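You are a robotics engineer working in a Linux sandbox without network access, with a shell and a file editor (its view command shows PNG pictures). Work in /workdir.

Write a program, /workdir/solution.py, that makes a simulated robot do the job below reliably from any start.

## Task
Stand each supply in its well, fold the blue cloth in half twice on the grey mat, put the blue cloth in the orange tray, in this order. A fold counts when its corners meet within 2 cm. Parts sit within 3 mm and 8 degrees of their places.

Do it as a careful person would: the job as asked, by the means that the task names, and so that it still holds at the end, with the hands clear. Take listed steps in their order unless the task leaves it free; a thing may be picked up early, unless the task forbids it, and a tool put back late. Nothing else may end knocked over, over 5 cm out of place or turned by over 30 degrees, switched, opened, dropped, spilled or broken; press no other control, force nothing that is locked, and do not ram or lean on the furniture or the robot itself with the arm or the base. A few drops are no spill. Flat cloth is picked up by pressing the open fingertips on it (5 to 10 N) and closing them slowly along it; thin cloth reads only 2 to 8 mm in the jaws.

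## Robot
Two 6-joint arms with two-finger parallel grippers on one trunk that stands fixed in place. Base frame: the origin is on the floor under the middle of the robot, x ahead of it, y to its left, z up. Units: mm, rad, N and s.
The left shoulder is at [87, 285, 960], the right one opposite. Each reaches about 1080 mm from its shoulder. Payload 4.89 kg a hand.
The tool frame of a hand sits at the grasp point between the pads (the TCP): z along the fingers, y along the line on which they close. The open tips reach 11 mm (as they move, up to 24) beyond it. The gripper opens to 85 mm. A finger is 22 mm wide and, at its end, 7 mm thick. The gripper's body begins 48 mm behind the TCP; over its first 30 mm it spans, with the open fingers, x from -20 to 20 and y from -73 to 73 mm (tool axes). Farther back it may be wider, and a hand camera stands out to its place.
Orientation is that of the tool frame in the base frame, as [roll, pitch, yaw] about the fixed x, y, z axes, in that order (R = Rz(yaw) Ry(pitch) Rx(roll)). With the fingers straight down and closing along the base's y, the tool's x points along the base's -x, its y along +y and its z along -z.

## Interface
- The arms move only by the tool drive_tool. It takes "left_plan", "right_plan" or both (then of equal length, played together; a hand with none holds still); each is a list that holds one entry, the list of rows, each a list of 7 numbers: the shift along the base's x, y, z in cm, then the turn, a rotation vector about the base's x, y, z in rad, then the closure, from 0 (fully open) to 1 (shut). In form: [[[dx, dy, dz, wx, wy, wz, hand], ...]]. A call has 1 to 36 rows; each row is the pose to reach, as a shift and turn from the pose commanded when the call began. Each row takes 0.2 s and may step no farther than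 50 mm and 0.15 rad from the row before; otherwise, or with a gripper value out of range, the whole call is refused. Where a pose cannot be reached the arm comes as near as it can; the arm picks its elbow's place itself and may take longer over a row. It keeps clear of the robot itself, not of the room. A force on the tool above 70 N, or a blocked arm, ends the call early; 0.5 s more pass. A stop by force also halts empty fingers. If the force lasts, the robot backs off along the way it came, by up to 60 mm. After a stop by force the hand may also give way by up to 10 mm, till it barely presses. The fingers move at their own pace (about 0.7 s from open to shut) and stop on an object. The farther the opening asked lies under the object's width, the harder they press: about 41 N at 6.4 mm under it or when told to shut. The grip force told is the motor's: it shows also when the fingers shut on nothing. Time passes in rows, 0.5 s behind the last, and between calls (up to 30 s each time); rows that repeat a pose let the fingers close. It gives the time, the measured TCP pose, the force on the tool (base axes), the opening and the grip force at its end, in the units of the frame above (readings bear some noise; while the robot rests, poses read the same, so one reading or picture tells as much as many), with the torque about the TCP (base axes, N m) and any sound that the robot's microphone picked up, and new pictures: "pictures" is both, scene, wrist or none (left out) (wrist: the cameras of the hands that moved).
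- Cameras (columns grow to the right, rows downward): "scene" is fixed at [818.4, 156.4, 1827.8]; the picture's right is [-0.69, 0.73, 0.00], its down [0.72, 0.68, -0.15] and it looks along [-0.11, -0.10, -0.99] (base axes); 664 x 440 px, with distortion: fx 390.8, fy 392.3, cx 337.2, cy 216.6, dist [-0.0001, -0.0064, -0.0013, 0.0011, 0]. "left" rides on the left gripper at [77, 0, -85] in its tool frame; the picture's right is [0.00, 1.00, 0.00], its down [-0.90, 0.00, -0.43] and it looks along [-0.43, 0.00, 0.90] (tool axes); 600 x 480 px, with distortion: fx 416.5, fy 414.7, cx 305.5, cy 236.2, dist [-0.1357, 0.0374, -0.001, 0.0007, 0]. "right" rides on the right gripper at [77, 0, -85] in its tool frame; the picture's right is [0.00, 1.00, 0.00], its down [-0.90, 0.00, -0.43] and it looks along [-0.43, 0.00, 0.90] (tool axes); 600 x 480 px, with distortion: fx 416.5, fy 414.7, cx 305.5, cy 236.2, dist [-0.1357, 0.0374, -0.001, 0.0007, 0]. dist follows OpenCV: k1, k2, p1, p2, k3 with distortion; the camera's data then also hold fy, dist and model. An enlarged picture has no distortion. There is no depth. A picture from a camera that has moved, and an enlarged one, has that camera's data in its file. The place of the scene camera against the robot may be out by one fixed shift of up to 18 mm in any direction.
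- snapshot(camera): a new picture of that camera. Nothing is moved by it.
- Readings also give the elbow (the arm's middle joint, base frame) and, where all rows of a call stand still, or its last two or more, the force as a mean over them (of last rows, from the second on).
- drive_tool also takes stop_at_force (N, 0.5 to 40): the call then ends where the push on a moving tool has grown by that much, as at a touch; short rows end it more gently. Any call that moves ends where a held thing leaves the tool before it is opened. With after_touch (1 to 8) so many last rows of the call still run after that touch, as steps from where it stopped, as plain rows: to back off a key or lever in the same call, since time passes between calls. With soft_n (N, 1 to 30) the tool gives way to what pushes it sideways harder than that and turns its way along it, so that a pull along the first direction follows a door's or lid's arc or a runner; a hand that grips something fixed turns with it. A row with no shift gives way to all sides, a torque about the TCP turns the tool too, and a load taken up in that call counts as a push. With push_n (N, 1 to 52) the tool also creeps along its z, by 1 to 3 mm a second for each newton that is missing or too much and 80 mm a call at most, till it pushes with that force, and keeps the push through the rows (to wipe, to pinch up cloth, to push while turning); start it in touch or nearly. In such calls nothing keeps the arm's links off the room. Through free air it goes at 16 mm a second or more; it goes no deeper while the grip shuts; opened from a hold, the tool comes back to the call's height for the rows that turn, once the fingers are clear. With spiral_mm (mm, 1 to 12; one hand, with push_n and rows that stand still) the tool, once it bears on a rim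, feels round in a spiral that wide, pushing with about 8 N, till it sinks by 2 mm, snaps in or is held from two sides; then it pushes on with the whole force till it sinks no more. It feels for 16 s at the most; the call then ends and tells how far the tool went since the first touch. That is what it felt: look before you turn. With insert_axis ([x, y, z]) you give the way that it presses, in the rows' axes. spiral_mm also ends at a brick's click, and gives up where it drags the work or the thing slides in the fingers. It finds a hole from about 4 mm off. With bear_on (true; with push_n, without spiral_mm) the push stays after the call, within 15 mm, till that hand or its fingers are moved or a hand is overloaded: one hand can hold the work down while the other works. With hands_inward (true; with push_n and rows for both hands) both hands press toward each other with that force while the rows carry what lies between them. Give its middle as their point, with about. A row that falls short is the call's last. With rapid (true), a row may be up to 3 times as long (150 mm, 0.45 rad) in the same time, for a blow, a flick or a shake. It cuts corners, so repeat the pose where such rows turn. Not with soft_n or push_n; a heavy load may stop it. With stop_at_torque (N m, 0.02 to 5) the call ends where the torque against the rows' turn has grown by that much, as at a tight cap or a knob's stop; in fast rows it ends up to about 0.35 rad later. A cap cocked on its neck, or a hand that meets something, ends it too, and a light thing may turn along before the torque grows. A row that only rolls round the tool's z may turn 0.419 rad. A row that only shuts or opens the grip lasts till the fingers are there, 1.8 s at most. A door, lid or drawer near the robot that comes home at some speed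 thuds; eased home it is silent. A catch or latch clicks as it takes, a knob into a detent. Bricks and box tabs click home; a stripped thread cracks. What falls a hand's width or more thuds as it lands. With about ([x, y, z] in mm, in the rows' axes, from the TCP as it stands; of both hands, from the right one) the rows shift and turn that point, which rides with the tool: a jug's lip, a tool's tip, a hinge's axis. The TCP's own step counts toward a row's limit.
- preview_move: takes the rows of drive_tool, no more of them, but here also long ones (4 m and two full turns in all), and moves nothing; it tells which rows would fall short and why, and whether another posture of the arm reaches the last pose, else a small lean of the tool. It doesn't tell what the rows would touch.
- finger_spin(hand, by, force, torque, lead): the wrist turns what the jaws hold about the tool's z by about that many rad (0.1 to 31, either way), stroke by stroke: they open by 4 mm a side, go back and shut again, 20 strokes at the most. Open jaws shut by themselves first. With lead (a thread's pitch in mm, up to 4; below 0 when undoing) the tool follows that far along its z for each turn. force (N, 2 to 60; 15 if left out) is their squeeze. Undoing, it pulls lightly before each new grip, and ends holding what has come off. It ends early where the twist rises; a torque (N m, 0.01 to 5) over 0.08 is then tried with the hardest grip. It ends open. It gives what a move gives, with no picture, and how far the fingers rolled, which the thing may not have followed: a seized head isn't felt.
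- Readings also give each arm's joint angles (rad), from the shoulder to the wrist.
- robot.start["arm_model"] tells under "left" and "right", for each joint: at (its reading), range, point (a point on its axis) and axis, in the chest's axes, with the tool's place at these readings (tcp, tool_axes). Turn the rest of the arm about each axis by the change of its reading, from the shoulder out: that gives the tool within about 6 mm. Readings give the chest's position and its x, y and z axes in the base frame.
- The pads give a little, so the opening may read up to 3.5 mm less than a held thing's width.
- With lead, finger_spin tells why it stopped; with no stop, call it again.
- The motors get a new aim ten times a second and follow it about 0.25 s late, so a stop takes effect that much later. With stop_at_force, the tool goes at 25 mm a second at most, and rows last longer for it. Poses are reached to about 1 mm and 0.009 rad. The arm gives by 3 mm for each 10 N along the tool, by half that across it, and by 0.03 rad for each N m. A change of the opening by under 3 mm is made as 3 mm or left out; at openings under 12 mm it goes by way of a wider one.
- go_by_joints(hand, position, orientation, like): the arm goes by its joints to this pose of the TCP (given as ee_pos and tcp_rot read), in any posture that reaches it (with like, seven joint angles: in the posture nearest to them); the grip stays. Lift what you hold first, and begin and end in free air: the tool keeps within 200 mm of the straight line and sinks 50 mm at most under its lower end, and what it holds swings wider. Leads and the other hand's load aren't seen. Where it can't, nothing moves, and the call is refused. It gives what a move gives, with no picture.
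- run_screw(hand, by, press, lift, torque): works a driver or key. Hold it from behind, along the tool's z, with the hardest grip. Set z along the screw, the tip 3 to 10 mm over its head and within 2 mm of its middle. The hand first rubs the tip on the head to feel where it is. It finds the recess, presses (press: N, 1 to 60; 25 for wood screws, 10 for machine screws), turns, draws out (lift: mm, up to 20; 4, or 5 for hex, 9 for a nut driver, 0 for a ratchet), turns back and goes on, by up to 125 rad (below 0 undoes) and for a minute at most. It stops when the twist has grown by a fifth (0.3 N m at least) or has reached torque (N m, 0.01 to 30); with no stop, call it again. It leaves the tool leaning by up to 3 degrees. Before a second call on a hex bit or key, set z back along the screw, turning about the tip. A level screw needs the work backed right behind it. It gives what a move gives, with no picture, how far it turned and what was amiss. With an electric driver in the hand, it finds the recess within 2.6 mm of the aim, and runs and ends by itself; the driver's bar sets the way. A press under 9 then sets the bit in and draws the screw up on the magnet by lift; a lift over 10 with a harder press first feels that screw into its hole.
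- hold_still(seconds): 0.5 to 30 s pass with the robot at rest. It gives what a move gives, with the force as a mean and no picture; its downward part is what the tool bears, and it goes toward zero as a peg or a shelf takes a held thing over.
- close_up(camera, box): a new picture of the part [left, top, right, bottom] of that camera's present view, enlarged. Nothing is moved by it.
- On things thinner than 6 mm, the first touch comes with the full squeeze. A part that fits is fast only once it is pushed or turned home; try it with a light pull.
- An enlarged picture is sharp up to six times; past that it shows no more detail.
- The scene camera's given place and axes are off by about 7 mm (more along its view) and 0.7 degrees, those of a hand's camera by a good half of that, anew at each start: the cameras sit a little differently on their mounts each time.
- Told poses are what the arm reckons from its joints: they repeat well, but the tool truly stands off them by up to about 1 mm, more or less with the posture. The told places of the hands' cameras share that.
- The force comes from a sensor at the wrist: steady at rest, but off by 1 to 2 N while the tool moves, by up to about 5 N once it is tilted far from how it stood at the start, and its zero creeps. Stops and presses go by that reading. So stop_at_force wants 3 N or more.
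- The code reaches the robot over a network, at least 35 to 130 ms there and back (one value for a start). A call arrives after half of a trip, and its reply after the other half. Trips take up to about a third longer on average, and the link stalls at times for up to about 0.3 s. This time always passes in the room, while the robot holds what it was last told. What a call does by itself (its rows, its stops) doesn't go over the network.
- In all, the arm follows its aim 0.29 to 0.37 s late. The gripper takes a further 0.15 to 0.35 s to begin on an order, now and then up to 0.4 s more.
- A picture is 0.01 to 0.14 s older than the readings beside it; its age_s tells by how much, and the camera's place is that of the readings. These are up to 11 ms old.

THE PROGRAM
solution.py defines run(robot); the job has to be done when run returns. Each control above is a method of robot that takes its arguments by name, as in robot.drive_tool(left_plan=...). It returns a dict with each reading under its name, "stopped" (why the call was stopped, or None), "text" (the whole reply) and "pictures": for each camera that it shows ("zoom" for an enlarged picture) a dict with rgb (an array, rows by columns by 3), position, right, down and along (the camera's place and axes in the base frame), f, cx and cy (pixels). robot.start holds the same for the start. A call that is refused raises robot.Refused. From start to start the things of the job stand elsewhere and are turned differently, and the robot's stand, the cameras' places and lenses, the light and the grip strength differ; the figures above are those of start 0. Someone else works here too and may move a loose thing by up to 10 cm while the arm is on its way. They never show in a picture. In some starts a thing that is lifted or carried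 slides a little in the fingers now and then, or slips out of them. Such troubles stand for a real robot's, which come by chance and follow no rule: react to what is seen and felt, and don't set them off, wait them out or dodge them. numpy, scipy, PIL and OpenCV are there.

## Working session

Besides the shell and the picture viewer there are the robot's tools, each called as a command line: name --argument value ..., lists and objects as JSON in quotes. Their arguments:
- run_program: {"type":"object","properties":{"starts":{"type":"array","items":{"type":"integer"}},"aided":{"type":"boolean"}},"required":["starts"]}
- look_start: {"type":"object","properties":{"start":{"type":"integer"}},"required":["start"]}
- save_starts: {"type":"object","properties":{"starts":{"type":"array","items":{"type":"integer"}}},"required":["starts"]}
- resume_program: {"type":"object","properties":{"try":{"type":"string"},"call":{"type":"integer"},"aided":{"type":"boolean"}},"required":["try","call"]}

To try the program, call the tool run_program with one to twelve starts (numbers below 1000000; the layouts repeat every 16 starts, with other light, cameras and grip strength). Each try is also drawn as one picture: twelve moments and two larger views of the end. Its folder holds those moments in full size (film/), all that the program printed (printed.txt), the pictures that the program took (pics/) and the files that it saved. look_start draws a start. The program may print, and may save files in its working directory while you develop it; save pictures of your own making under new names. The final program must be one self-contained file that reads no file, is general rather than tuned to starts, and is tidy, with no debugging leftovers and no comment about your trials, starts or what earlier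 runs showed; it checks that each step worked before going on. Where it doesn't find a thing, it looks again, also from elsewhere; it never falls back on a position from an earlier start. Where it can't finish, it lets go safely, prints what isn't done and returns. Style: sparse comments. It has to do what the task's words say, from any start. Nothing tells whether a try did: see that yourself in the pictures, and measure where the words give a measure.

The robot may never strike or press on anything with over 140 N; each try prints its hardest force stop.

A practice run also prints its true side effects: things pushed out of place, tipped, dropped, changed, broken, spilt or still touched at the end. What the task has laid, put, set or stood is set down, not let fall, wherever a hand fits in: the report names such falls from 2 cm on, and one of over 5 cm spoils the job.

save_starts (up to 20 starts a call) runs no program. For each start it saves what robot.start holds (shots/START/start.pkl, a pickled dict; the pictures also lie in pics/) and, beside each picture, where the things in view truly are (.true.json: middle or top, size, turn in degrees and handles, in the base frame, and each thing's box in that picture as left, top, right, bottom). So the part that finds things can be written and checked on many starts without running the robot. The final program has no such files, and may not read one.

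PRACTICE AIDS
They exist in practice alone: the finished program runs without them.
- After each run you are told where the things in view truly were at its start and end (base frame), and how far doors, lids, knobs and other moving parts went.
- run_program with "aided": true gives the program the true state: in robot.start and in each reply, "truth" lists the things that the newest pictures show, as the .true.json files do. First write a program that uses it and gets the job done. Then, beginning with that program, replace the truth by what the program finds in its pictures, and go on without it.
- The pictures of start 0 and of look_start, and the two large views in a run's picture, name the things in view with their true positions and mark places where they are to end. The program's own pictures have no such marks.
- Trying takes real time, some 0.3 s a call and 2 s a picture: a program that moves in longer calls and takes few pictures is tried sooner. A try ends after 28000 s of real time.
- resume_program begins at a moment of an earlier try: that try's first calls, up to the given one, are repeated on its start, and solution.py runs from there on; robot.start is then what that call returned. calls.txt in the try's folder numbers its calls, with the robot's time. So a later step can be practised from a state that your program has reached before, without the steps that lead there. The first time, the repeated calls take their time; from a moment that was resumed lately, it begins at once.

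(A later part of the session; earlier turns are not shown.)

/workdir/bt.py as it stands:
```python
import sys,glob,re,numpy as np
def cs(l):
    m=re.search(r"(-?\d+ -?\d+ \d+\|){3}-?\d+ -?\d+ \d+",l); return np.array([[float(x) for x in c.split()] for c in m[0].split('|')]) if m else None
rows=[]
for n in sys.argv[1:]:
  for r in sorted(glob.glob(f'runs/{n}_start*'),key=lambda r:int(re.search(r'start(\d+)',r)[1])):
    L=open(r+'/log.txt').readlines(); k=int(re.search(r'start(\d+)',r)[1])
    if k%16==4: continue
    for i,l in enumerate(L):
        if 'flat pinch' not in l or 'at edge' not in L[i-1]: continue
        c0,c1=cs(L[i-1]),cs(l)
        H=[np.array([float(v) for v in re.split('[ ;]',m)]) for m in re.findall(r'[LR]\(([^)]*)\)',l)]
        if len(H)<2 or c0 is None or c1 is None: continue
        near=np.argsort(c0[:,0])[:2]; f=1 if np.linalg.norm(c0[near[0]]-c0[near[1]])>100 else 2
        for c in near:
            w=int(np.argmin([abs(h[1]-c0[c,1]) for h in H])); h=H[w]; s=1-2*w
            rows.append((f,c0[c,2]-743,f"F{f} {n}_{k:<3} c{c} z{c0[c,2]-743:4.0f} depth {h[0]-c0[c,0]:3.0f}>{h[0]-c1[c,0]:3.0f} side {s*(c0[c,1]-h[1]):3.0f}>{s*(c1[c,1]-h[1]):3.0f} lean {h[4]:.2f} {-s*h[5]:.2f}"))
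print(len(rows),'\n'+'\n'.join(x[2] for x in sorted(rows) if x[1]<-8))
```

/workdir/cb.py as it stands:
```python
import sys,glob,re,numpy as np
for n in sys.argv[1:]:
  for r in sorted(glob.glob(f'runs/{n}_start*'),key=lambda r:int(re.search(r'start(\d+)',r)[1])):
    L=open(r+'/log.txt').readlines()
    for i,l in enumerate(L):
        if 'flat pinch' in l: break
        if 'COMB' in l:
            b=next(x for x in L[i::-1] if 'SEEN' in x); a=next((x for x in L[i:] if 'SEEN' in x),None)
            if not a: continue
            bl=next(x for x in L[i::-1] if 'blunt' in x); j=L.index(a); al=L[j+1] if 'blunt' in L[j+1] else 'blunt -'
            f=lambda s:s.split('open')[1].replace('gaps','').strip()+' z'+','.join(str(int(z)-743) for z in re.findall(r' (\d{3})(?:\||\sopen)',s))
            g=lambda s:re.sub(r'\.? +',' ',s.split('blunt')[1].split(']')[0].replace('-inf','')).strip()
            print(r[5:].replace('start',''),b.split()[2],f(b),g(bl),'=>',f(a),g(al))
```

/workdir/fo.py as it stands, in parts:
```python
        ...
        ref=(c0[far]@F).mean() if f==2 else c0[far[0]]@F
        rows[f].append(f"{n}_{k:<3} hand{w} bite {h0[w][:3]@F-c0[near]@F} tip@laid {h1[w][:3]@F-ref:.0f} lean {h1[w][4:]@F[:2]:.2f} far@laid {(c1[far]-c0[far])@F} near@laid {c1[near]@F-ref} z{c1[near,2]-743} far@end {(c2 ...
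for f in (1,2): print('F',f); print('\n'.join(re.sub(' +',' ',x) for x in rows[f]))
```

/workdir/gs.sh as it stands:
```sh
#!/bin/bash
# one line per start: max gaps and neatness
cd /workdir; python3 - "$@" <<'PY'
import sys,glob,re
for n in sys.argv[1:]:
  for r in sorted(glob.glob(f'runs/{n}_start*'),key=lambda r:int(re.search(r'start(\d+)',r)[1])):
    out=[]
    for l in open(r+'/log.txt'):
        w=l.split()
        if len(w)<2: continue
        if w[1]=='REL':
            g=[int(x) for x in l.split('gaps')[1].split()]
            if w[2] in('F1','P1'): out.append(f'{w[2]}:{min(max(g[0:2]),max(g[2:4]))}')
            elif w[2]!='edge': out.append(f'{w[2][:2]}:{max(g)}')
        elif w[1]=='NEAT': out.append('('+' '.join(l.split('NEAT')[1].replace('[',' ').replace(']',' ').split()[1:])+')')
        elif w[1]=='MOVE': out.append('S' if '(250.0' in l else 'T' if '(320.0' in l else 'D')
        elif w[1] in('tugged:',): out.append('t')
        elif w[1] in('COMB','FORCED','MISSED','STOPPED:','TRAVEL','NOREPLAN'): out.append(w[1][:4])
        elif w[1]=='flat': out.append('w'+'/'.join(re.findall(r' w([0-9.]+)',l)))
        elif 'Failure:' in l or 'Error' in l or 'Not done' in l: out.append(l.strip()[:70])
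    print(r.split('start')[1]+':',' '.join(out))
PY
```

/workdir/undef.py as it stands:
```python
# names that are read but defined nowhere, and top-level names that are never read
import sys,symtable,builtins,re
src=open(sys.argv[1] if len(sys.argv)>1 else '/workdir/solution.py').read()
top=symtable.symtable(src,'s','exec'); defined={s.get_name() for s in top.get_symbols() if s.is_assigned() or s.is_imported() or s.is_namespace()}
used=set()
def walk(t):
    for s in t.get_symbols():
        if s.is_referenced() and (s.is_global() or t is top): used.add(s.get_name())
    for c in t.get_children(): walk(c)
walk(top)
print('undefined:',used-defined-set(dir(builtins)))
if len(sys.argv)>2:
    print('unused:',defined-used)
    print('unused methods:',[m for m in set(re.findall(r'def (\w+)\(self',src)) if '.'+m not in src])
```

View /workdir/view/m.png

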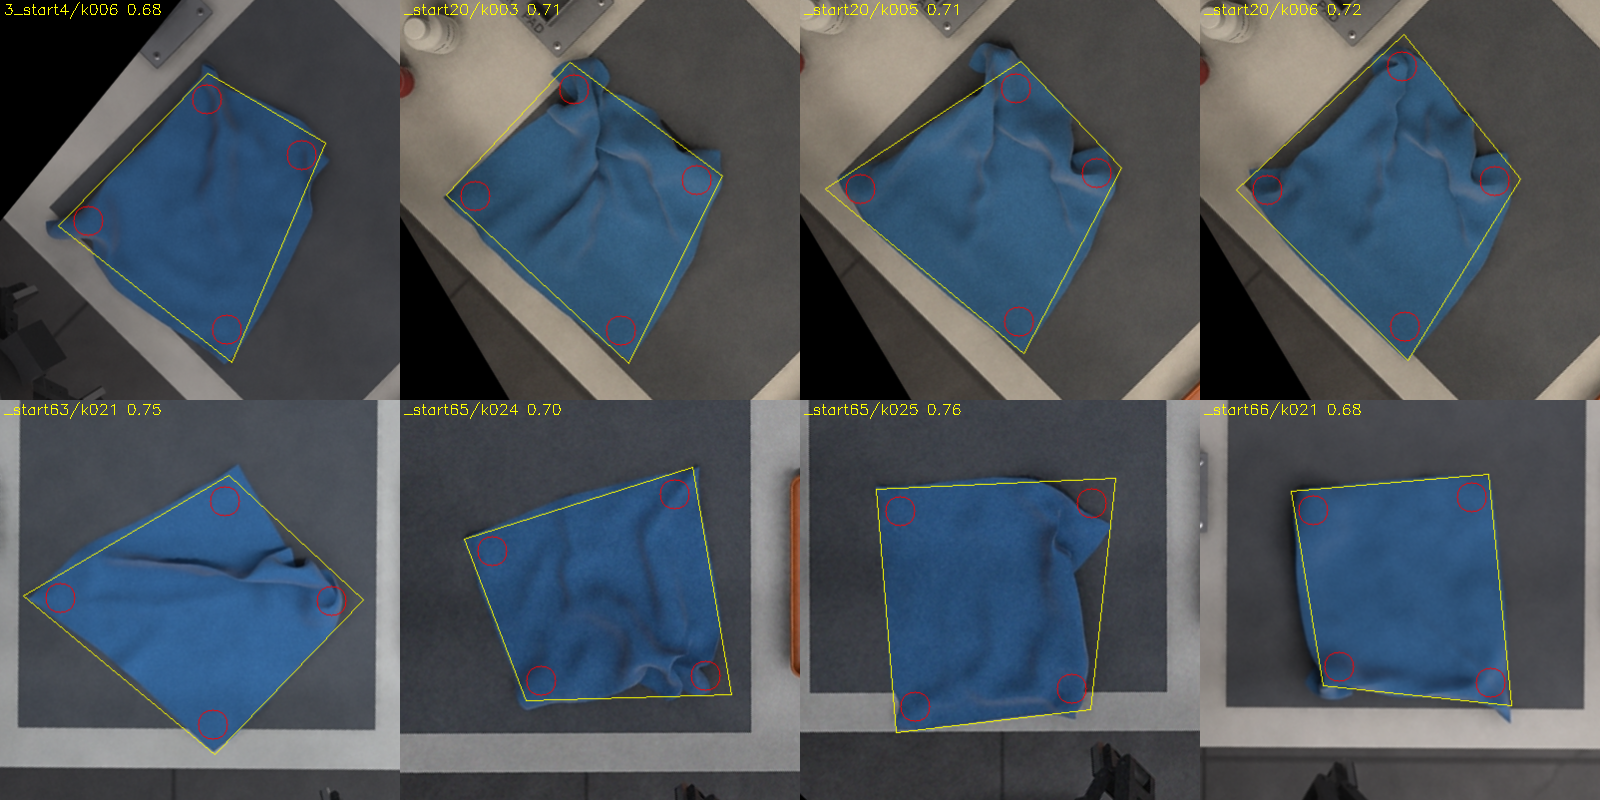

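run_program --starts '[79,81,82,75,80,83,70,71,84,100,116,132]' --aided true

```text
start 79: the program ran to its end; ended at 682 s after 335 calls; force stops 0; side effects: none; picture: runs/046_start79/film.png
truly, at the start (base frame, mm): glue stick middle [806.0, 561.0, 784.0], turned 32.0 degrees; small alcohol bottle middle [760.0, 321.0, 792.0], turned 116.0 degrees; grease pot middle [662.0, 326.0, 768.0], turned -140.0 degrees; dust brush middle [734.0, 387.0, 779.0], turned -81.0 degrees; scouring block middle [724.0, 594.0, 770.0], turned 3.0 degrees; blue cloth middle [800.0, 70.0, 760.0], its own corners [[870.0, 169.0, 743.0], [819.0, 89.0, 743.0], [870.0, -8.0, 743.0], [696.0, 70.0, 743.0]], 34% lying open; grey mat top [815.0, 50.0, 742.0], turned -90.0 degrees; care tray top [800.0, -270.0, 744.0], turned -90.0 degrees
truly, at the end (base frame, mm): glue stick middle [860.0, 484.0, 792.0], turned 32.0 degrees; small alcohol bottle middle [859.0, 436.0, 800.0], turned 58.0 degrees; grease pot middle [859.0, 386.0, 776.0], turned -65.0 degrees; dust brush middle [859.0, 337.0, 787.0], turned -54.0 degrees; scouring block middle [860.0, 292.0, 778.0], turned -90.0 degrees; blue cloth middle [794.0, -265.0, 748.0], its own corners [[738.0, -201.0, 746.0], [742.0, -201.0, 745.0], [737.0, -206.0, 751.0], [733.0, -207.0, 747.0]], 28% lying open; grey mat top [815.0, 50.0, 742.0], turned -90.0 degrees; care tray top [800.0, -270.0, 744.0], turned -90.0 degrees

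start 81: the program ran to its end; ended at 883 s after 405 calls; force stops 0; side effects: none; picture: runs/046_start81/film.png
truly, at the start (base frame, mm): glue stick middle [794.0, 115.0, 784.0], turned 122.0 degrees; small alcohol bottle middle [672.0, 215.0, 792.0], turned 138.0 degrees; grease pot middle [664.0, 287.0, 768.0], turned -35.0 degrees; dust brush middle [751.0, 188.0, 779.0], turned -66.0 degrees; scouring block middle [697.0, 140.0, 770.0], turned 72.0 degrees; blue cloth middle [818.0, -71.0, 761.0], its own corners [[837.0, 34.0, 743.0], [848.0, -62.0, 743.0], [885.0, -140.0, 743.0], [724.0, -72.0, 743.0]], 30% lying open; grey mat top [815.0, -100.0, 742.0], turned -90.0 degrees; care tray top [800.0, -420.0, 744.0], turned -90.0 degrees; orange tray middle [800.0, -420.0, 751.0], turned -90.0 degrees
truly, at the end (base frame, mm): glue stick middle [860.0, 334.0, 792.0], turned 121.0 degrees; small alcohol bottle middle [859.0, 286.0, 800.0], turned 94.0 degrees; grease pot middle [859.0, 235.0, 776.0], turned -106.0 degrees; dust brush middle [859.0, 187.0, 787.0], turned -96.0 degrees; scouring block middle [858.0, 142.0, 778.0], turned 91.0 degrees; blue cloth middle [801.0, -415.0, 748.0], its own corners [[746.0, -349.0, 751.0], [741.0, -362.0, 756.0], [740.0, -355.0, 747.0], [740.0, -356.0, 750.0]], 27% lying open; grey mat top [815.0, -100.0, 742.0], turned -90.0 degrees; care tray top [800.0, -420.0, 744.0], turned -90.0 degrees; orange tray middle [800.0, -420.0, 751.0], turned -90.0 degrees

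start 82: the program ran to its end; ended at 713 s after 327 calls; force stops 0; side effects: none; picture: runs/046_start82/film.png
truly, at the start (base frame, mm): glue stick middle [742.0, 267.0, 784.0], turned -133.0 degrees; small alcohol bottle middle [747.0, 171.0, 792.0], turned 13.0 degrees; grease pot middle [691.0, 213.0, 768.0], turned 10.0 degrees; dust brush middle [749.0, 341.0, 779.0], turned -82.0 degrees; scouring block middle [667.0, 461.0, 770.0], turned -125.0 degrees; blue cloth middle [765.0, -79.0, 760.0], its own corners [[751.0, 22.0, 743.0], [792.0, -55.0, 743.0], [854.0, -129.0, 743.0], [676.0, -105.0, 743.0]], 30% lying open; grey mat top [815.0, -50.0, 742.0], turned -90.0 degrees; care tray top [800.0, -370.0, 744.0], turned -90.0 degrees
truly, at the end (base frame, mm): glue stick middle [860.0, 384.0, 792.0], turned 152.0 degrees; small alcohol bottle middle [860.0, 337.0, 800.0], turned 12.0 degrees; grease pot middle [859.0, 284.0, 776.0], turned -49.0 degrees; dust brush middle [860.0, 237.0, 787.0], turned -52.0 degrees; scouring block middle [860.0, 192.0, 778.0], turned -90.0 degrees; blue cloth middle [798.0, -372.0, 748.0], its own corners [[739.0, -429.0, 756.0], [744.0, -434.0, 753.0], [737.0, -434.0, 746.0], [735.0, -431.0, 745.0]], 28% lying open; grey mat top [815.0, -50.0, 742.0], turned -90.0 degrees; care tray top [800.0, -370.0, 744.0], turned -90.0 degrees; orange tray middle [800.0, -370.0, 751.0], turned -90.0 degrees

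start 75: the program ran to its end; ended at 644 s after 317 calls; force stops 0; side effects: none; picture: runs/046_start75/film.png
truly, at the start (base frame, mm): glue stick middle [798.0, 350.0, 784.0], turned 110.0 degrees; small alcohol bottle middle [763.0, 197.0, 792.0], turned 157.0 degrees; grease pot middle [651.0, 201.0, 768.0], turned 49.0 degrees; dust brush middle [636.0, 254.0, 779.0], turned -105.0 degrees; scouring block middle [670.0, 357.0, 770.0], turned 136.0 degrees; blue cloth middle [866.0, -179.0, 760.0], its own corners [[856.0, -70.0, 752.0], [832.0, -152.0, 743.0], [940.0, -272.0, 753.0], [782.0, -162.0, 743.0]], 34% lying open; grey mat top [815.0, -150.0, 742.0], turned -90.0 degrees; care tray top [800.0, -470.0, 744.0], turned -90.0 degrees
truly, at the end (base frame, mm): glue stick middle [860.0, 285.0, 792.0], turned 50.0 degrees; small alcohol bottle middle [860.0, 237.0, 800.0], turned 157.0 degrees; grease pot middle [859.0, 186.0, 776.0], turned -11.0 degrees; dust brush middle [859.0, 138.0, 787.0], turned -75.0 degrees; scouring block middle [860.0, 91.0, 778.0], turned 89.0 degrees; blue cloth middle [801.0, -470.0, 750.0], its own corners [[743.0, -413.0, 750.0], [823.0, -446.0, 747.0], [731.0, -408.0, 748.0], [729.0, -406.0, 745.0]], 26% lying open; grey mat top [815.0, -150.0, 742.0], turned -90.0 degrees; care tray top [800.0, -470.0, 744.0], turned -90.0 degrees; orange tray middle [800.0, -470.0, 751.0], turned -90.0 degrees

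start 80: the program ran to its end; ended at 801 s after 397 calls; force stops 0; side effects: none; picture: runs/046_start80/film.png
truly, at the start (base frame, mm): glue stick middle [796.0, 233.0, 784.0], turned -140.0 degrees; small alcohol bottle middle [713.0, 355.0, 792.0], turned -173.0 degrees; grease pot middle [834.0, 333.0, 768.0], turned -11.0 degrees; dust brush middle [747.0, 413.0, 779.0], turned -75.0 degrees; scouring block middle [739.0, 298.0, 770.0], turned -80.0 degrees; blue cloth middle [824.0, -6.0, 763.0], its own corners [[841.0, 119.0, 757.0], [834.0, 20.0, 743.0], [895.0, -69.0, 765.0], [726.0, 4.0, 743.0]], 31% lying open; grey mat top [865.0, 0.0, 742.0], turned -90.0 degrees; care tray top [850.0, -320.0, 744.0], turned -90.0 degrees; orange tray middle [850.0, -320.0, 751.0], turned -90.0 degrees
truly, at the end (base frame, mm): glue stick middle [909.0, 434.0, 792.0], turned -140.0 degrees; small alcohol bottle middle [910.0, 386.0, 800.0], turned -113.0 degrees; grease pot middle [910.0, 334.0, 776.0], turned -11.0 degrees; dust brush middle [909.0, 287.0, 787.0], turned -152.0 degrees; scouring block middle [908.0, 241.0, 778.0], turned -90.0 degrees; blue cloth middle [824.0, 12.0, 744.0], its own corners [[870.0, 143.0, 743.0], [992.0, 4.0, 750.0], [815.0, -169.0, 749.0], [652.0, 25.0, 741.0]], 89% lying open; grey mat top [865.0, 0.0, 742.0], turned -90.0 degrees; care tray top [850.0, -320.0, 744.0], turned -90.0 degrees

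start 83: the program ran to its end; ended at 653 s after 318 calls; force stops 0; side effects: none; picture: runs/046_start83/film.png
truly, at the start (base frame, mm): glue stick middle [828.0, 563.0, 784.0], turned 91.0 degrees; small alcohol bottle middle [681.0, 275.0, 792.0], turned -94.0 degrees; grease pot middle [685.0, 467.0, 768.0], turned -75.0 degrees; dust brush middle [654.0, 393.0, 779.0], turned -100.0 degrees; scouring block middle [707.0, 333.0, 770.0], turned 101.0 degrees; blue cloth middle [755.0, 26.0, 760.0], its own corners [[741.0, 140.0, 744.0], [780.0, 48.0, 743.0], [845.0, -38.0, 743.0], [661.0, 13.0, 743.0]], 30% lying open; grey mat top [815.0, 50.0, 742.0], turned -90.0 degrees; care tray top [800.0, -270.0, 744.0], turned -90.0 degrees
truly, at the end (base frame, mm): glue stick middle [860.0, 484.0, 792.0], turned 91.0 degrees; small alcohol bottle middle [859.0, 436.0, 800.0], turned -154.0 degrees; grease pot middle [860.0, 385.0, 776.0], turned -75.0 degrees; dust brush middle [860.0, 337.0, 787.0], turned -175.0 degrees; scouring block middle [859.0, 291.0, 778.0], turned 90.0 degrees; blue cloth middle [798.0, -268.0, 748.0], its own corners [[737.0, -206.0, 750.0], [744.0, -204.0, 750.0], [743.0, -200.0, 749.0], [754.0, -204.0, 753.0]], 27% lying open; grey mat top [815.0, 50.0, 742.0], turned -90.0 degrees; care tray top [800.0, -270.0, 744.0], turned -90.0 degrees

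start 70: the program ran to its end; ended at 785 s after 371 calls; force stops 0; side effects: none; picture: runs/046_start70/film.png
truly, at the start (base frame, mm): glue stick middle [797.0, 190.0, 784.0], turned -104.0 degrees; small alcohol bottle middle [690.0, 417.0, 792.0], turned -92.0 degrees; grease pot middle [694.0, 339.0, 768.0], turned -96.0 degrees; dust brush middle [646.0, 245.0, 779.0], turned -93.0 degrees; scouring block middle [785.0, 288.0, 770.0], turned -160.0 degrees; blue cloth middle [774.0, -30.0, 761.0], its own corners [[764.0, 78.0, 743.0], [785.0, -15.0, 743.0], [860.0, -85.0, 743.0], [682.0, -43.0, 743.0]], 30% lying open; grey mat top [815.0, -50.0, 742.0], turned -90.0 degrees; care tray top [800.0, -370.0, 744.0], turned -90.0 degrees; orange tray middle [800.0, -370.0, 751.0], turned -90.0 degrees
truly, at the end (base frame, mm): glue stick middle [860.0, 385.0, 792.0], turned -104.0 degrees; small alcohol bottle middle [860.0, 337.0, 800.0], turned -173.0 degrees; grease pot middle [858.0, 285.0, 776.0], turned -125.0 degrees; dust brush middle [859.0, 238.0, 787.0], turned -93.0 degrees; scouring block middle [859.0, 191.0, 778.0], turned -90.0 degrees; blue cloth middle [800.0, -363.0, 749.0], its own corners [[749.0, -299.0, 745.0], [737.0, -302.0, 751.0], [739.0, -301.0, 752.0], [736.0, -316.0, 752.0]], 26% lying open; grey mat top [815.0, -50.0, 742.0], turned -90.0 degrees; care tray top [800.0, -370.0, 744.0], turned -90.0 degrees; orange tray middle [800.0, -370.0, 751.0], turned -90.0 degrees

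start 71: the program ran to its end; ended at 712 s after 355 calls; force stops 0; side effects: none; picture: runs/046_start71/film.png
truly, at the start (base frame, mm): glue stick middle [852.0, 297.0, 784.0], turned 159.0 degrees; small alcohol bottle middle [743.0, 312.0, 792.0], turned 167.0 degrees; grease pot middle [729.0, 189.0, 768.0], turned 4.0 degrees; dust brush middle [691.0, 273.0, 779.0], turned -114.0 degrees; scouring block middle [757.0, 388.0, 770.0], turned 93.0 degrees; blue cloth middle [865.0, -102.0, 759.0], its own corners [[881.0, 14.0, 744.0], [892.0, -81.0, 743.0], [944.0, -158.0, 743.0], [764.0, -114.0, 743.0]], 32% lying open; grey mat top [865.0, -100.0, 742.0], turned -90.0 degrees; care tray top [850.0, -420.0, 744.0], turned -90.0 degrees
truly, at the end (base frame, mm): glue stick middle [910.0, 334.0, 792.0], turned 159.0 degrees; small alcohol bottle middle [910.0, 286.0, 800.0], turned 92.0 degrees; grease pot middle [910.0, 234.0, 776.0], turned 5.0 degrees; dust brush middle [910.0, 187.0, 787.0], turned 171.0 degrees; scouring block middle [909.0, 141.0, 778.0], turned 90.0 degrees; blue cloth middle [841.0, -419.0, 748.0], its own corners [[787.0, -353.0, 751.0], [785.0, -358.0, 752.0], [786.0, -355.0, 746.0], [787.0, -354.0, 748.0]], 27% lying open; grey mat top [865.0, -100.0, 742.0], turned -90.0 degrees; care tray top [850.0, -420.0, 744.0], turned -90.0 degrees

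start 84: the program ran to its end; ended at 824 s after 373 calls; force stops 0; side effects: none; picture: runs/046_start84/film.png
truly, at the start (base frame, mm): glue stick middle [947.0, -231.0, 784.0], turned -8.0 degrees; small alcohol bottle middle [741.0, -318.0, 792.0], turned -26.0 degrees; grease pot middle [693.0, -275.0, 768.0], turned 82.0 degrees; dust brush middle [826.0, -261.0, 779.0], turned -168.0 degrees; scouring block middle [874.0, -82.0, 770.0], turned -144.0 degrees; blue cloth middle [601.0, -594.0, 759.0], its own corners [[692.0, -513.0, 743.0], [635.0, -599.0, 743.0], [606.0, -702.0, 746.0], [533.0, -524.0, 743.0]], 33% lying open; grey mat top [576.0, -576.0, 742.0], turned -135.0 degrees; care tray top [339.0, -792.0, 744.0], turned -135.0 degrees; orange tray middle [339.0, -792.0, 751.0], turned -135.0 degrees
truly, at the end (base frame, mm): glue stick middle [915.0, -299.0, 792.0], turned 7.0 degrees; small alcohol bottle middle [882.0, -333.0, 800.0], turned -26.0 degrees; grease pot middle [844.0, -370.0, 776.0], turned 113.0 degrees; dust brush middle [811.0, -404.0, 787.0], turned -168.0 degrees; scouring block middle [778.0, -435.0, 778.0], turned -135.0 degrees; blue cloth middle [339.0, -784.0, 749.0], its own corners [[339.0, -707.0, 751.0], [342.0, -694.0, 748.0], [343.0, -692.0, 745.0], [325.0, -710.0, 745.0]], 29% lying open; grey mat top [576.0, -576.0, 742.0], turned -135.0 degrees; care tray top [339.0, -792.0, 744.0], turned -135.0 degrees

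start 100: the program ran to its end; ended at 939 s after 377 calls; force stops 0; side effects: none; picture: runs/046_start100/film.png
truly, at the start (base frame, mm): glue stick middle [947.0, -231.0, 784.0], turned -8.0 degrees; small alcohol bottle middle [741.0, -318.0, 792.0], turned -26.0 degrees; grease pot middle [693.0, -275.0, 768.0], turned 82.0 degrees; dust brush middle [826.0, -261.0, 779.0], turned -168.0 degrees; scouring block middle [874.0, -82.0, 770.0], turned -144.0 degrees; blue cloth middle [601.0, -594.0, 759.0], its own corners [[692.0, -513.0, 743.0], [635.0, -599.0, 743.0], [606.0, -702.0, 746.0], [533.0, -524.0, 743.0]], 33% lying open; grey mat top [576.0, -576.0, 742.0], turned -135.0 degrees; care tray top [339.0, -792.0, 744.0], turned -135.0 degrees
truly, at the end (base frame, mm): glue stick middle [915.0, -300.0, 792.0], turned -113.0 degrees; small alcohol bottle middle [882.0, -334.0, 800.0], turned -26.0 degrees; grease pot middle [844.0, -370.0, 776.0], turned 110.0 degrees; dust brush middle [812.0, -404.0, 787.0], turned -170.0 degrees; scouring block middle [779.0, -436.0, 778.0], turned -135.0 degrees; blue cloth middle [576.0, -492.0, 749.0], its own corners [[477.0, -460.0, 743.0], [515.0, -360.0, 741.0], [680.0, -461.0, 751.0], [684.0, -560.0, 743.0]], 51% lying open; grey mat top [576.0, -576.0, 742.0], turned -135.0 degrees; care tray top [339.0, -792.0, 744.0], turned -135.0 degrees

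start 116: the program ran to its end; ended at 629 s after 295 calls; force stops 0; side effects: none; picture: runs/046_start116/film.png
truly, at the start (base frame, mm): glue stick middle [947.0, -231.0, 784.0], turned -8.0 degrees; small alcohol bottle middle [741.0, -318.0, 792.0], turned -26.0 degrees; grease pot middle [693.0, -275.0, 768.0], turned 82.0 degrees; dust brush middle [826.0, -261.0, 779.0], turned -168.0 degrees; scouring block middle [874.0, -82.0, 770.0], turned -144.0 degrees; blue cloth middle [601.0, -594.0, 759.0], its own corners [[692.0, -513.0, 743.0], [635.0, -599.0, 743.0], [606.0, -702.0, 746.0], [533.0, -524.0, 743.0]], 33% lying open; grey mat top [576.0, -576.0, 742.0], turned -135.0 degrees; care tray top [339.0, -792.0, 744.0], turned -135.0 degrees; orange tray middle [339.0, -792.0, 751.0], turned -135.0 degrees
truly, at the end (base frame, mm): glue stick middle [915.0, -300.0, 792.0], turned 22.0 degrees; small alcohol bottle middle [882.0, -334.0, 800.0], turned -26.0 degrees; grease pot middle [845.0, -370.0, 776.0], turned 112.0 degrees; dust brush middle [812.0, -404.0, 787.0], turned -169.0 degrees; scouring block middle [779.0, -436.0, 778.0], turned -135.0 degrees; blue cloth middle [337.0, -781.0, 749.0], its own corners [[337.0, -704.0, 753.0], [339.0, -695.0, 750.0], [338.0, -693.0, 748.0], [333.0, -699.0, 745.0]], 27% lying open; grey mat top [576.0, -576.0, 742.0], turned -135.0 degrees; care tray top [339.0, -792.0, 744.0], turned -135.0 degrees

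start 132: the program ran to its end; ended at 1057 s after 465 calls; force stops 0; side effects: none; picture: runs/046_start132/film.png
truly, at the start (base frame, mm): glue stick middle [947.0, -231.0, 784.0], turned -8.0 degrees; small alcohol bottle middle [741.0, -318.0, 792.0], turned -26.0 degrees; grease pot middle [693.0, -275.0, 768.0], turned 82.0 degrees; dust brush middle [826.0, -261.0, 779.0], turned -168.0 degrees; scouring block middle [874.0, -82.0, 770.0], turned -144.0 degrees; blue cloth middle [601.0, -594.0, 759.0], its own corners [[692.0, -513.0, 743.0], [635.0, -599.0, 743.0], [606.0, -702.0, 746.0], [533.0, -524.0, 743.0]], 33% lying open; grey mat top [576.0, -576.0, 742.0], turned -135.0 degrees; care tray top [339.0, -792.0, 744.0], turned -135.0 degrees
truly, at the end (base frame, mm): glue stick middle [915.0, -299.0, 792.0], turned -47.0 degrees; small alcohol bottle middle [882.0, -334.0, 800.0], turned -26.0 degrees; grease pot middle [845.0, -370.0, 776.0], turned 114.0 degrees; dust brush middle [811.0, -404.0, 787.0], turned -168.0 degrees; scouring block middle [778.0, -435.0, 778.0], turned -135.0 degrees; blue cloth middle [346.0, -781.0, 748.0], its own corners [[337.0, -696.0, 752.0], [345.0, -699.0, 747.0], [350.0, -699.0, 746.0], [340.0, -697.0, 753.0]], 28% lying open; grey mat top [576.0, -576.0, 742.0], turned -135.0 degrees; care tray top [339.0, -792.0, 744.0], turned -135.0 degrees
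```

```bash
cd /workdir && ./gs.sh 046; python3 fo.py 046 | sed 's/tip@laid/tip/; s/near@laid.*far@end/end/'; python3 bt.py 046; python3 cb.py 046; for d in runs/046_start*; do echo -n "${d#*start}:$(grep -c COURSE $d/log.txt),$(grep -c MISTAKE $d/log.txt),$(grep -c righting $d/log.txt) "; done; tail -12 runs/046_start80/log.txt | cut -c1-200
```

```text
70: S COMB w1.5/2.0 F1:20 P1:20 (12.1 4.9 0.96) w2.9/2.9 F2:23 P2:23 (5.8 4.7 0.96) w4.8 F2:24 P2:23 (4.6 3.4 0.97)
71: S S S S t COMB t w2.0/2.0 F1:8 P1:6 (11.7 4.8 0.97) w2.9/2.9 F2:10 P2:11 (7.6 7. 0.97) w4.3 F2:6 P2:7 (4.2 3.7 0.97)
75: S S t COMB w1.6/3.2 F1:32 P1:32 (11.7 8.4 0.93) w8.5/1.6 F2:93 P2:93 (6.4 3.1 0.96) w3.2 F2:103 P2:102 (7.9 5.6 0.96)
79: S t COMB w1.9/1.5 F1:10 P1:7 (10.4 4.9 0.97) w2.2/3.0 F2:15 P2:15 (7.2 7. 0.96) w4.1 F2:11 P2:11 (6.2 6.1 0.96)
80: S t S t t COMB COMB t t t t S t t S t t COMB t COMB t t Not done: folding the cloth twice, putting the cloth in the tray (the 
81: S S t S t S t COMB t w1.5/1.5 F1:15 P1:13 (10.5 3.4 0.96) w2.5/2.5 F2:15 P2:15 (8.2 7. 0.95) w4.8 F2:15 P2:15 (6. 3.8 0.96)
82: S S t COMB t w1.6/1.6 F1:5 P1:6 (11. 4.5 0.98) w2.9/2.6 F2:12 P2:13 (6.8 6.3 0.97) w5.1 F2:12 P2:12 (5. 3.3 0.98)
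83: S t t t w1.6/1.6 F1:11 P1:11 (10. 4. 0.97) w2.3/2.3 F2:17 P2:17 (7.6 6.5 0.95) w5.2 F2:16 P2:17 (5.8 5.4 0.95)
84: S S t t t w2.1/2.1 F1:27 P1:27 (11.5 12.9 0.94) w2.5 F2:26 P2:28 (13.1 9.8 0.94) w5.5 F2:25 P2:25 (12.5 6.9 0.96)
100: S S S D S Not done: folding the cloth twice, putting the cloth in the tray (the 
116: S t t w1.7/2.0 F1:14 P1:14 (14.1 4.8 0.96) w2.3 F2:14 P2:14 (6.7 6.6 0.96) w4.3 F2:11 P2:12 (4.8 4.5 0.97)
132: S S t COMB w1.6/1.6 F1:4 P1:5 (9.5 5.1 0.98) w2.4 F2:16 P2:16 (9.3 6.6 0.95) w6.4 F2:15 P2:15 (6.7 5.9 0.96)
F 1
046_70 hand0 bite [12 13] tip -17 lean -0.03 far@laid [0 0] end [0 0] over [-1 13] side [7 9]
046_71 hand0 bite [ 9 17] tip -14 lean -0.03 far@laid [ 2 15] end [ 3 15] over [-2 0] side [ 0 -1]
046_75 hand0 bite [10 18] tip -11 lean -0.03 far@laid [1 9] end [2 9] over [-2 8] side [-1 29]
046_79 hand0 bite [16 11] tip -12 lean -0.31 far@laid [9 2] end [9 1] over [4 4] side [6 1]
046_81 hand0 bite [ 8 14] tip -14 lean -0.03 far@laid [7 2] end [7 2] over [-7 -1] side [1 3]
046_82 hand0 bite [ 8 14] tip -16 lean -0.03 far@laid [0 2] end [0 2] over [ 1 -1] side [3 3]
046_83 hand0 bite [ 9 14] tip -11 lean -0.02 far@laid [1 0] end [1 0] over [ 0 -1] side [ -5 -10]
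046_84 hand0 bite [15 16] tip -79 lean 0.80 far@laid [-64 -71] end [-64 -71] over [27 13] side [-3 -1]
046_116 hand0 bite [12 17] tip -82 lean 0.80 far@laid [-69 -66] end [-70 -66] over [13 10] side [1 1]
046_132 hand0 bite [10 12] tip -85 lean 0.81 far@laid [-62 -69] end [-62 -68] over [-2 2] side [4 2]
F 2
046_70 hand0 bite [ 3 10] tip -9 lean -0.03 far@laid [11 10] end [11 14] over [-10 6] side [19 -1]
046_71 hand0 bite [8 9] tip -13 lean 0.26 far@laid [1 1] end [1 1] over [4 6] side [4 2]
046_75 hand1 bite [ 14 -12] tip -13 lean -0.31 far@laid [0 0] end [0 0] over [ -6 -81] side [ 3 41]
046_79 hand1 bite [16 17] tip -12 lean -0.01 far@laid [7 7] end [7 7] over [12 9] side [1 3]
046_81 hand0 bite [ 8 11] tip -18 lean -0.04 far@laid [1 0] end [1 4] over [-1 8] side [ 1 -6]
046_82 hand1 bite [9 7] tip -14 lean -0.04 far@laid [0 0] end [-1 0] over [5 2] side [2 6]
046_83 hand1 bite [ 4 13] tip -14 lean -0.02 far@laid [10 12] end [ 9 12] over [-8 8] side [-3 1]
046_84 hand0 bite [12 12] tip -13 lean -0.63 far@laid [5 4] end [5 4] over [-4 1] side [ 13 -25]
046_116 hand0 bite [8 5] tip -13 lean -0.57 far@laid [1 1] end [1 1] over [-1 0] side [-6 1]
046_132 hand0 bite [17 16] tip -9 lean -0.62 far@laid [-1 -1] end [-1 -1] over [11 10] side [4 3]
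28 
F1 046_70  c1 z -15 depth   9> 14 side  14> 15 lean 1.27 0.02
F1 046_83  c0 z -14 depth   9> 14 side  20> 20 lean 1.42 -0.01
F1 046_71  c3 z -12 depth  17> 19 side  21> 21 lean 1.43 -0.05
F1 046_70  c2 z -10 depth  11> 12 side  29> 29 lean 1.42 -0.04
F1 046_75  c1 z  -9 depth  19> 20 side  13> 13 lean 1.25 -0.20
F2 046_75  c0 z -11 depth  11> 14 side  18> 18 lean 1.11 0.21
F2 046_81  c1 z -10 depth   6>  8 side  22> 23 lean 1.37 0.39
046_70 k28 0.95  240 238 248 236 352 327 z0,0,8,0 [-19 -11 3 -11 => 1.0  255 252 253 253 357 359 z0,-2,3,0 [-13 -9 -11 -9
046_71 k23 0.77  178 205 164 253 327 222 z3,0,6,0 [ -7 -12 13 -2 -23 25 -9 47. => 1.0  251 254 255 254 356 361 z5,2,5,-8 [-14 -31 -13 -14
046_75 k20 0.83  232 253 233 220 340 323 z0,0,0,0 [-12 -13 -8 -10 -21 -23 19 -4. => 1.0  252 251 255 251 355 358 z0,-2,0,0 [-12 -12 -12 -13
046_79 k22 0.9  249 244 216 251 329 349 z0,0,6,-2 [-11 -10 -11 -9 8 -22 -17 -16. => 0.99  252 246 253 249 356 351 z-2,0,8,0 [-12 -13 -12 -9
046_80 k22 0.78  156 178 249 229 322 256 z0,0,2,0 [ -4 -11 -13 -14 -20 -23 16 33. => 0.87  169 187 249 241 312 293 z0,22,3,0 [-14 10 -10 -9
046_80 k23 0.87  169 187 249 241 312 293 z0,22,3,0 [-14 10 -10 -9 => 0.88  172 186 250 243 314 295 z0,22,3,0 [-12 9 -11 -9
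046_80 k34 0.86  186 190 246 247 324 295 z0,6,5,0 [-12 -4 -12 -10 6 15 -23 -21. => 0.87  183 184 243 246 314 297 z0,6,5,1 [-13 -4 -13 -9
046_80 k36 0.87  187 184 244 252 319 300 z0,6,5,1 [-12 -3 -10 -9 -22 -15 7 11. => 0.93  184 256 248 253 306 354 z0,6,5,-3 [-14 -16 -13 -7
046_81 k27 0.84  251 217 169 255 341 278 z-2,0,4,0 [ 1 7 -12 -11 -14 45 -24 -20. => 0.99  251 254 247 253 351 359 z0,0,5,-2 [ -9 -8 -12 -9
046_82 k20 0.81  221 241 246 212 363 279 z0,0,-2,2 [-14 -10 -14 -7 -7 -24 -16 17. => 0.98  246 254 252 245 364 340 z0,4,2,2 [-12 -8 -13 -13
046_132 k32 0.88  234 240 253 237 357 323 z5,2,18,9 [-12 -13 -9 -12 -12 4 -21 -23. => 1.0  255 254 255 255 361 360 z6,-1,2,6 [-16 -11 -10 -13
100:5,0,0 116:5,0,0 132:8,0,2 70:9,0,2 71:5,0,0 75:5,0,0 79:6,0,0 80:5,0,0 81:6,0,0 82:5,0,0 83:5,0,0 84:5,0,0 [1817|757.2] slid: L(923.0 0.5 739.4;-3.13 0.27 0.01) F(0.4 -0.5 -0.1) w70.6 ('865 134 743|998 7 749|815 -168 748|644 22 740', 0.93, 763.0)
[1829] SEEN k37 [822.  11.] [258. 254.] 0.94 865 134 743|998 7 749|815 -168 748|644 22 740 open 0.93 gaps 184 256 248 253 306 354
[1829] blunt [-14. -16. -13.  -7. -inf -inf -inf -inf] 0.94
[1829] QUAD [256. 267. 255. 209.] [324. 371.]
[1844|774.5] tugged: L(853.6 140.6 743.7;1.44 -0.00 -0.00) F(-0.3 -3.5 3.7) w30.0 R(816.2 -147.4 744.0;1.44 0.00 0.00) F(-0.1 2.9 3.8) w29.6 ('866 146 743|983 3 750|812 -183 748|659 21 741', 0.88, 759
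[1851] TRIM [-0.451  0.758 -1.506 -0.005  0.006  0.002] [ 0.011 -1.523 -1.555 -0.001 -0.008 -0.003]
[1857] SEEN k38 [829.   7.] [248. 248.] 0.87 868 146 743|984 3 750|815 -168 749|656 25 741 open 0.85 gaps 184 250 244 240 318 329
[1857] blunt [ -5. -10.  -7.  -3. -22.  17. -23. -16.] 0.87
[1857] QUAD [259. 242. 228. 252.] [342. 350.]
[1870|792.0] tugged: L(688.9 23.1 745.7;-0.07 0.45 -0.04) F(2.7 -0.3 6.2) w30.0 R(974.0 3.8 748.7;3.07 0.45 -0.03) F(-0.6 -0.5 2.3) w29.6 ('870 143 743|993 4 751|815 -169 749|650 24 741', 0.9, 760.0)
Not done: folding the cloth twice, putting the cloth in the tray (the cloth could not be spread).
[1878] TRIM [-1.216  0.086 -3.4   -0.002 -0.002 -0.002] [-0.38  -0.238 -2.1    0.001 -0.002  0.002]
```

```bash
cd /workdir && ls && wc -l src/*.py && cat full.sh && cat gs.sh && cat sl.sh
```

```text
__pycache__
bite.py
bt.py
build.sh
cb.py
cv.py
cz.py
ed.py
fe.py
fo.py
fs.py
full.sh
gs.sh
kv.py
lg.py
lz.py
mont.py
pics
pz.py
runs
seq.py
shots
sl.sh
sm.sh
solution.py
sp.py
src
src_bak_045
start0
undef.py
variants.txt
view
   308 src/a_base.py
   154 src/b_plan.py
   248 src/c_room.py
   192 src/d_see.py
    90 src/dbg.py
   626 src/e_cloth.py
    10 src/exp.py
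    20 src/exp_fold.py
    31 src/exp_loop.py
     6 src/exp_sup.py
   124 src/f_find.py
   291 src/g_supplies.py
    34 src/h_run.py
    11 src/kin_test.py
    13 src/logwrap.py
    19 src/off.py
   387 src/old2_e_cloth.py
   422 src/old3_e_cloth.py
   541 src/old4_e_cloth.py
   464 src/old5_e_cloth.py
   508 src/old6_e_cloth.py
   213 src/old_base.py
    66 src/old_dbg.py
   288 src/old_e_cloth.py
   116 src/x_edge.py
  5182 total
#!/bin/bash
cd /workdir && ./build.sh a_base.py b_plan.py c_room.py d_see.py e_cloth.py f_find.py g_supplies.py dbg.py ${1:-h_run.py} logwrap.py && python3 undef.py
#!/bin/bash
# one line per start: max gaps and neatness
cd /workdir; python3 - "$@" <<'PY'
import sys,glob,re
for n in sys.argv[1:]:
  for r in sorted(glob.glob(f'runs/{n}_start*'),key=lambda r:int(re.search(r'start(\d+)',r)[1])):
    out=[]
    for l in open(r+'/log.txt'):
        w=l.split()
        if len(w)<2: continue
        if w[1]=='REL':
            g=[int(x) for x in l.split('gaps')[1].split()]
            if w[2] in('F1','P1'): out.append(f'{w[2]}:{min(max(g[0:2]),max(g[2:4]))}')
            elif w[2]!='edge': out.append(f'{w[2][:2]}:{max(g)}')
        elif w[1]=='NEAT': out.append('('+' '.join(l.split('NEAT')[1].replace('[',' ').replace(']',' ').split()[1:])+')')
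        elif w[1]=='MOVE': out.append('S' if '(250.0' in l else 'T' if '(320.0' in l else 'D')
        elif w[1] in('tugged:',): out.append('t')
        elif w[1] in('COMB','FORCED','MISSED','STOPPED:','TRAVEL','NOREPLAN'): out.append(w[1][:4])
        elif w[1]=='flat': out.append('w'+'/'.join(re.findall(r' w([0-9.]+)',l)))
        elif 'Failure:' in l or 'Error' in l or 'Not done' in l: out.append(l.strip()[:70])
    print(r.split('start')[1]+':',' '.join(out))
PY
#!/bin/bash
# sl.sh run_start from count
grep -v "\] spot \|\] mat\|table edge\|TRIM\|close \|felt" runs/$1/log.txt | sed "s/Spot(point=array//; s/np.float64//g; s/\(\.[0-9][0-9]\)[0-9]*/\1/g; s/array//g; s/  */ /g" | cut -c1-140 | tail -n +${2:-1} | head -${3:-30}
```

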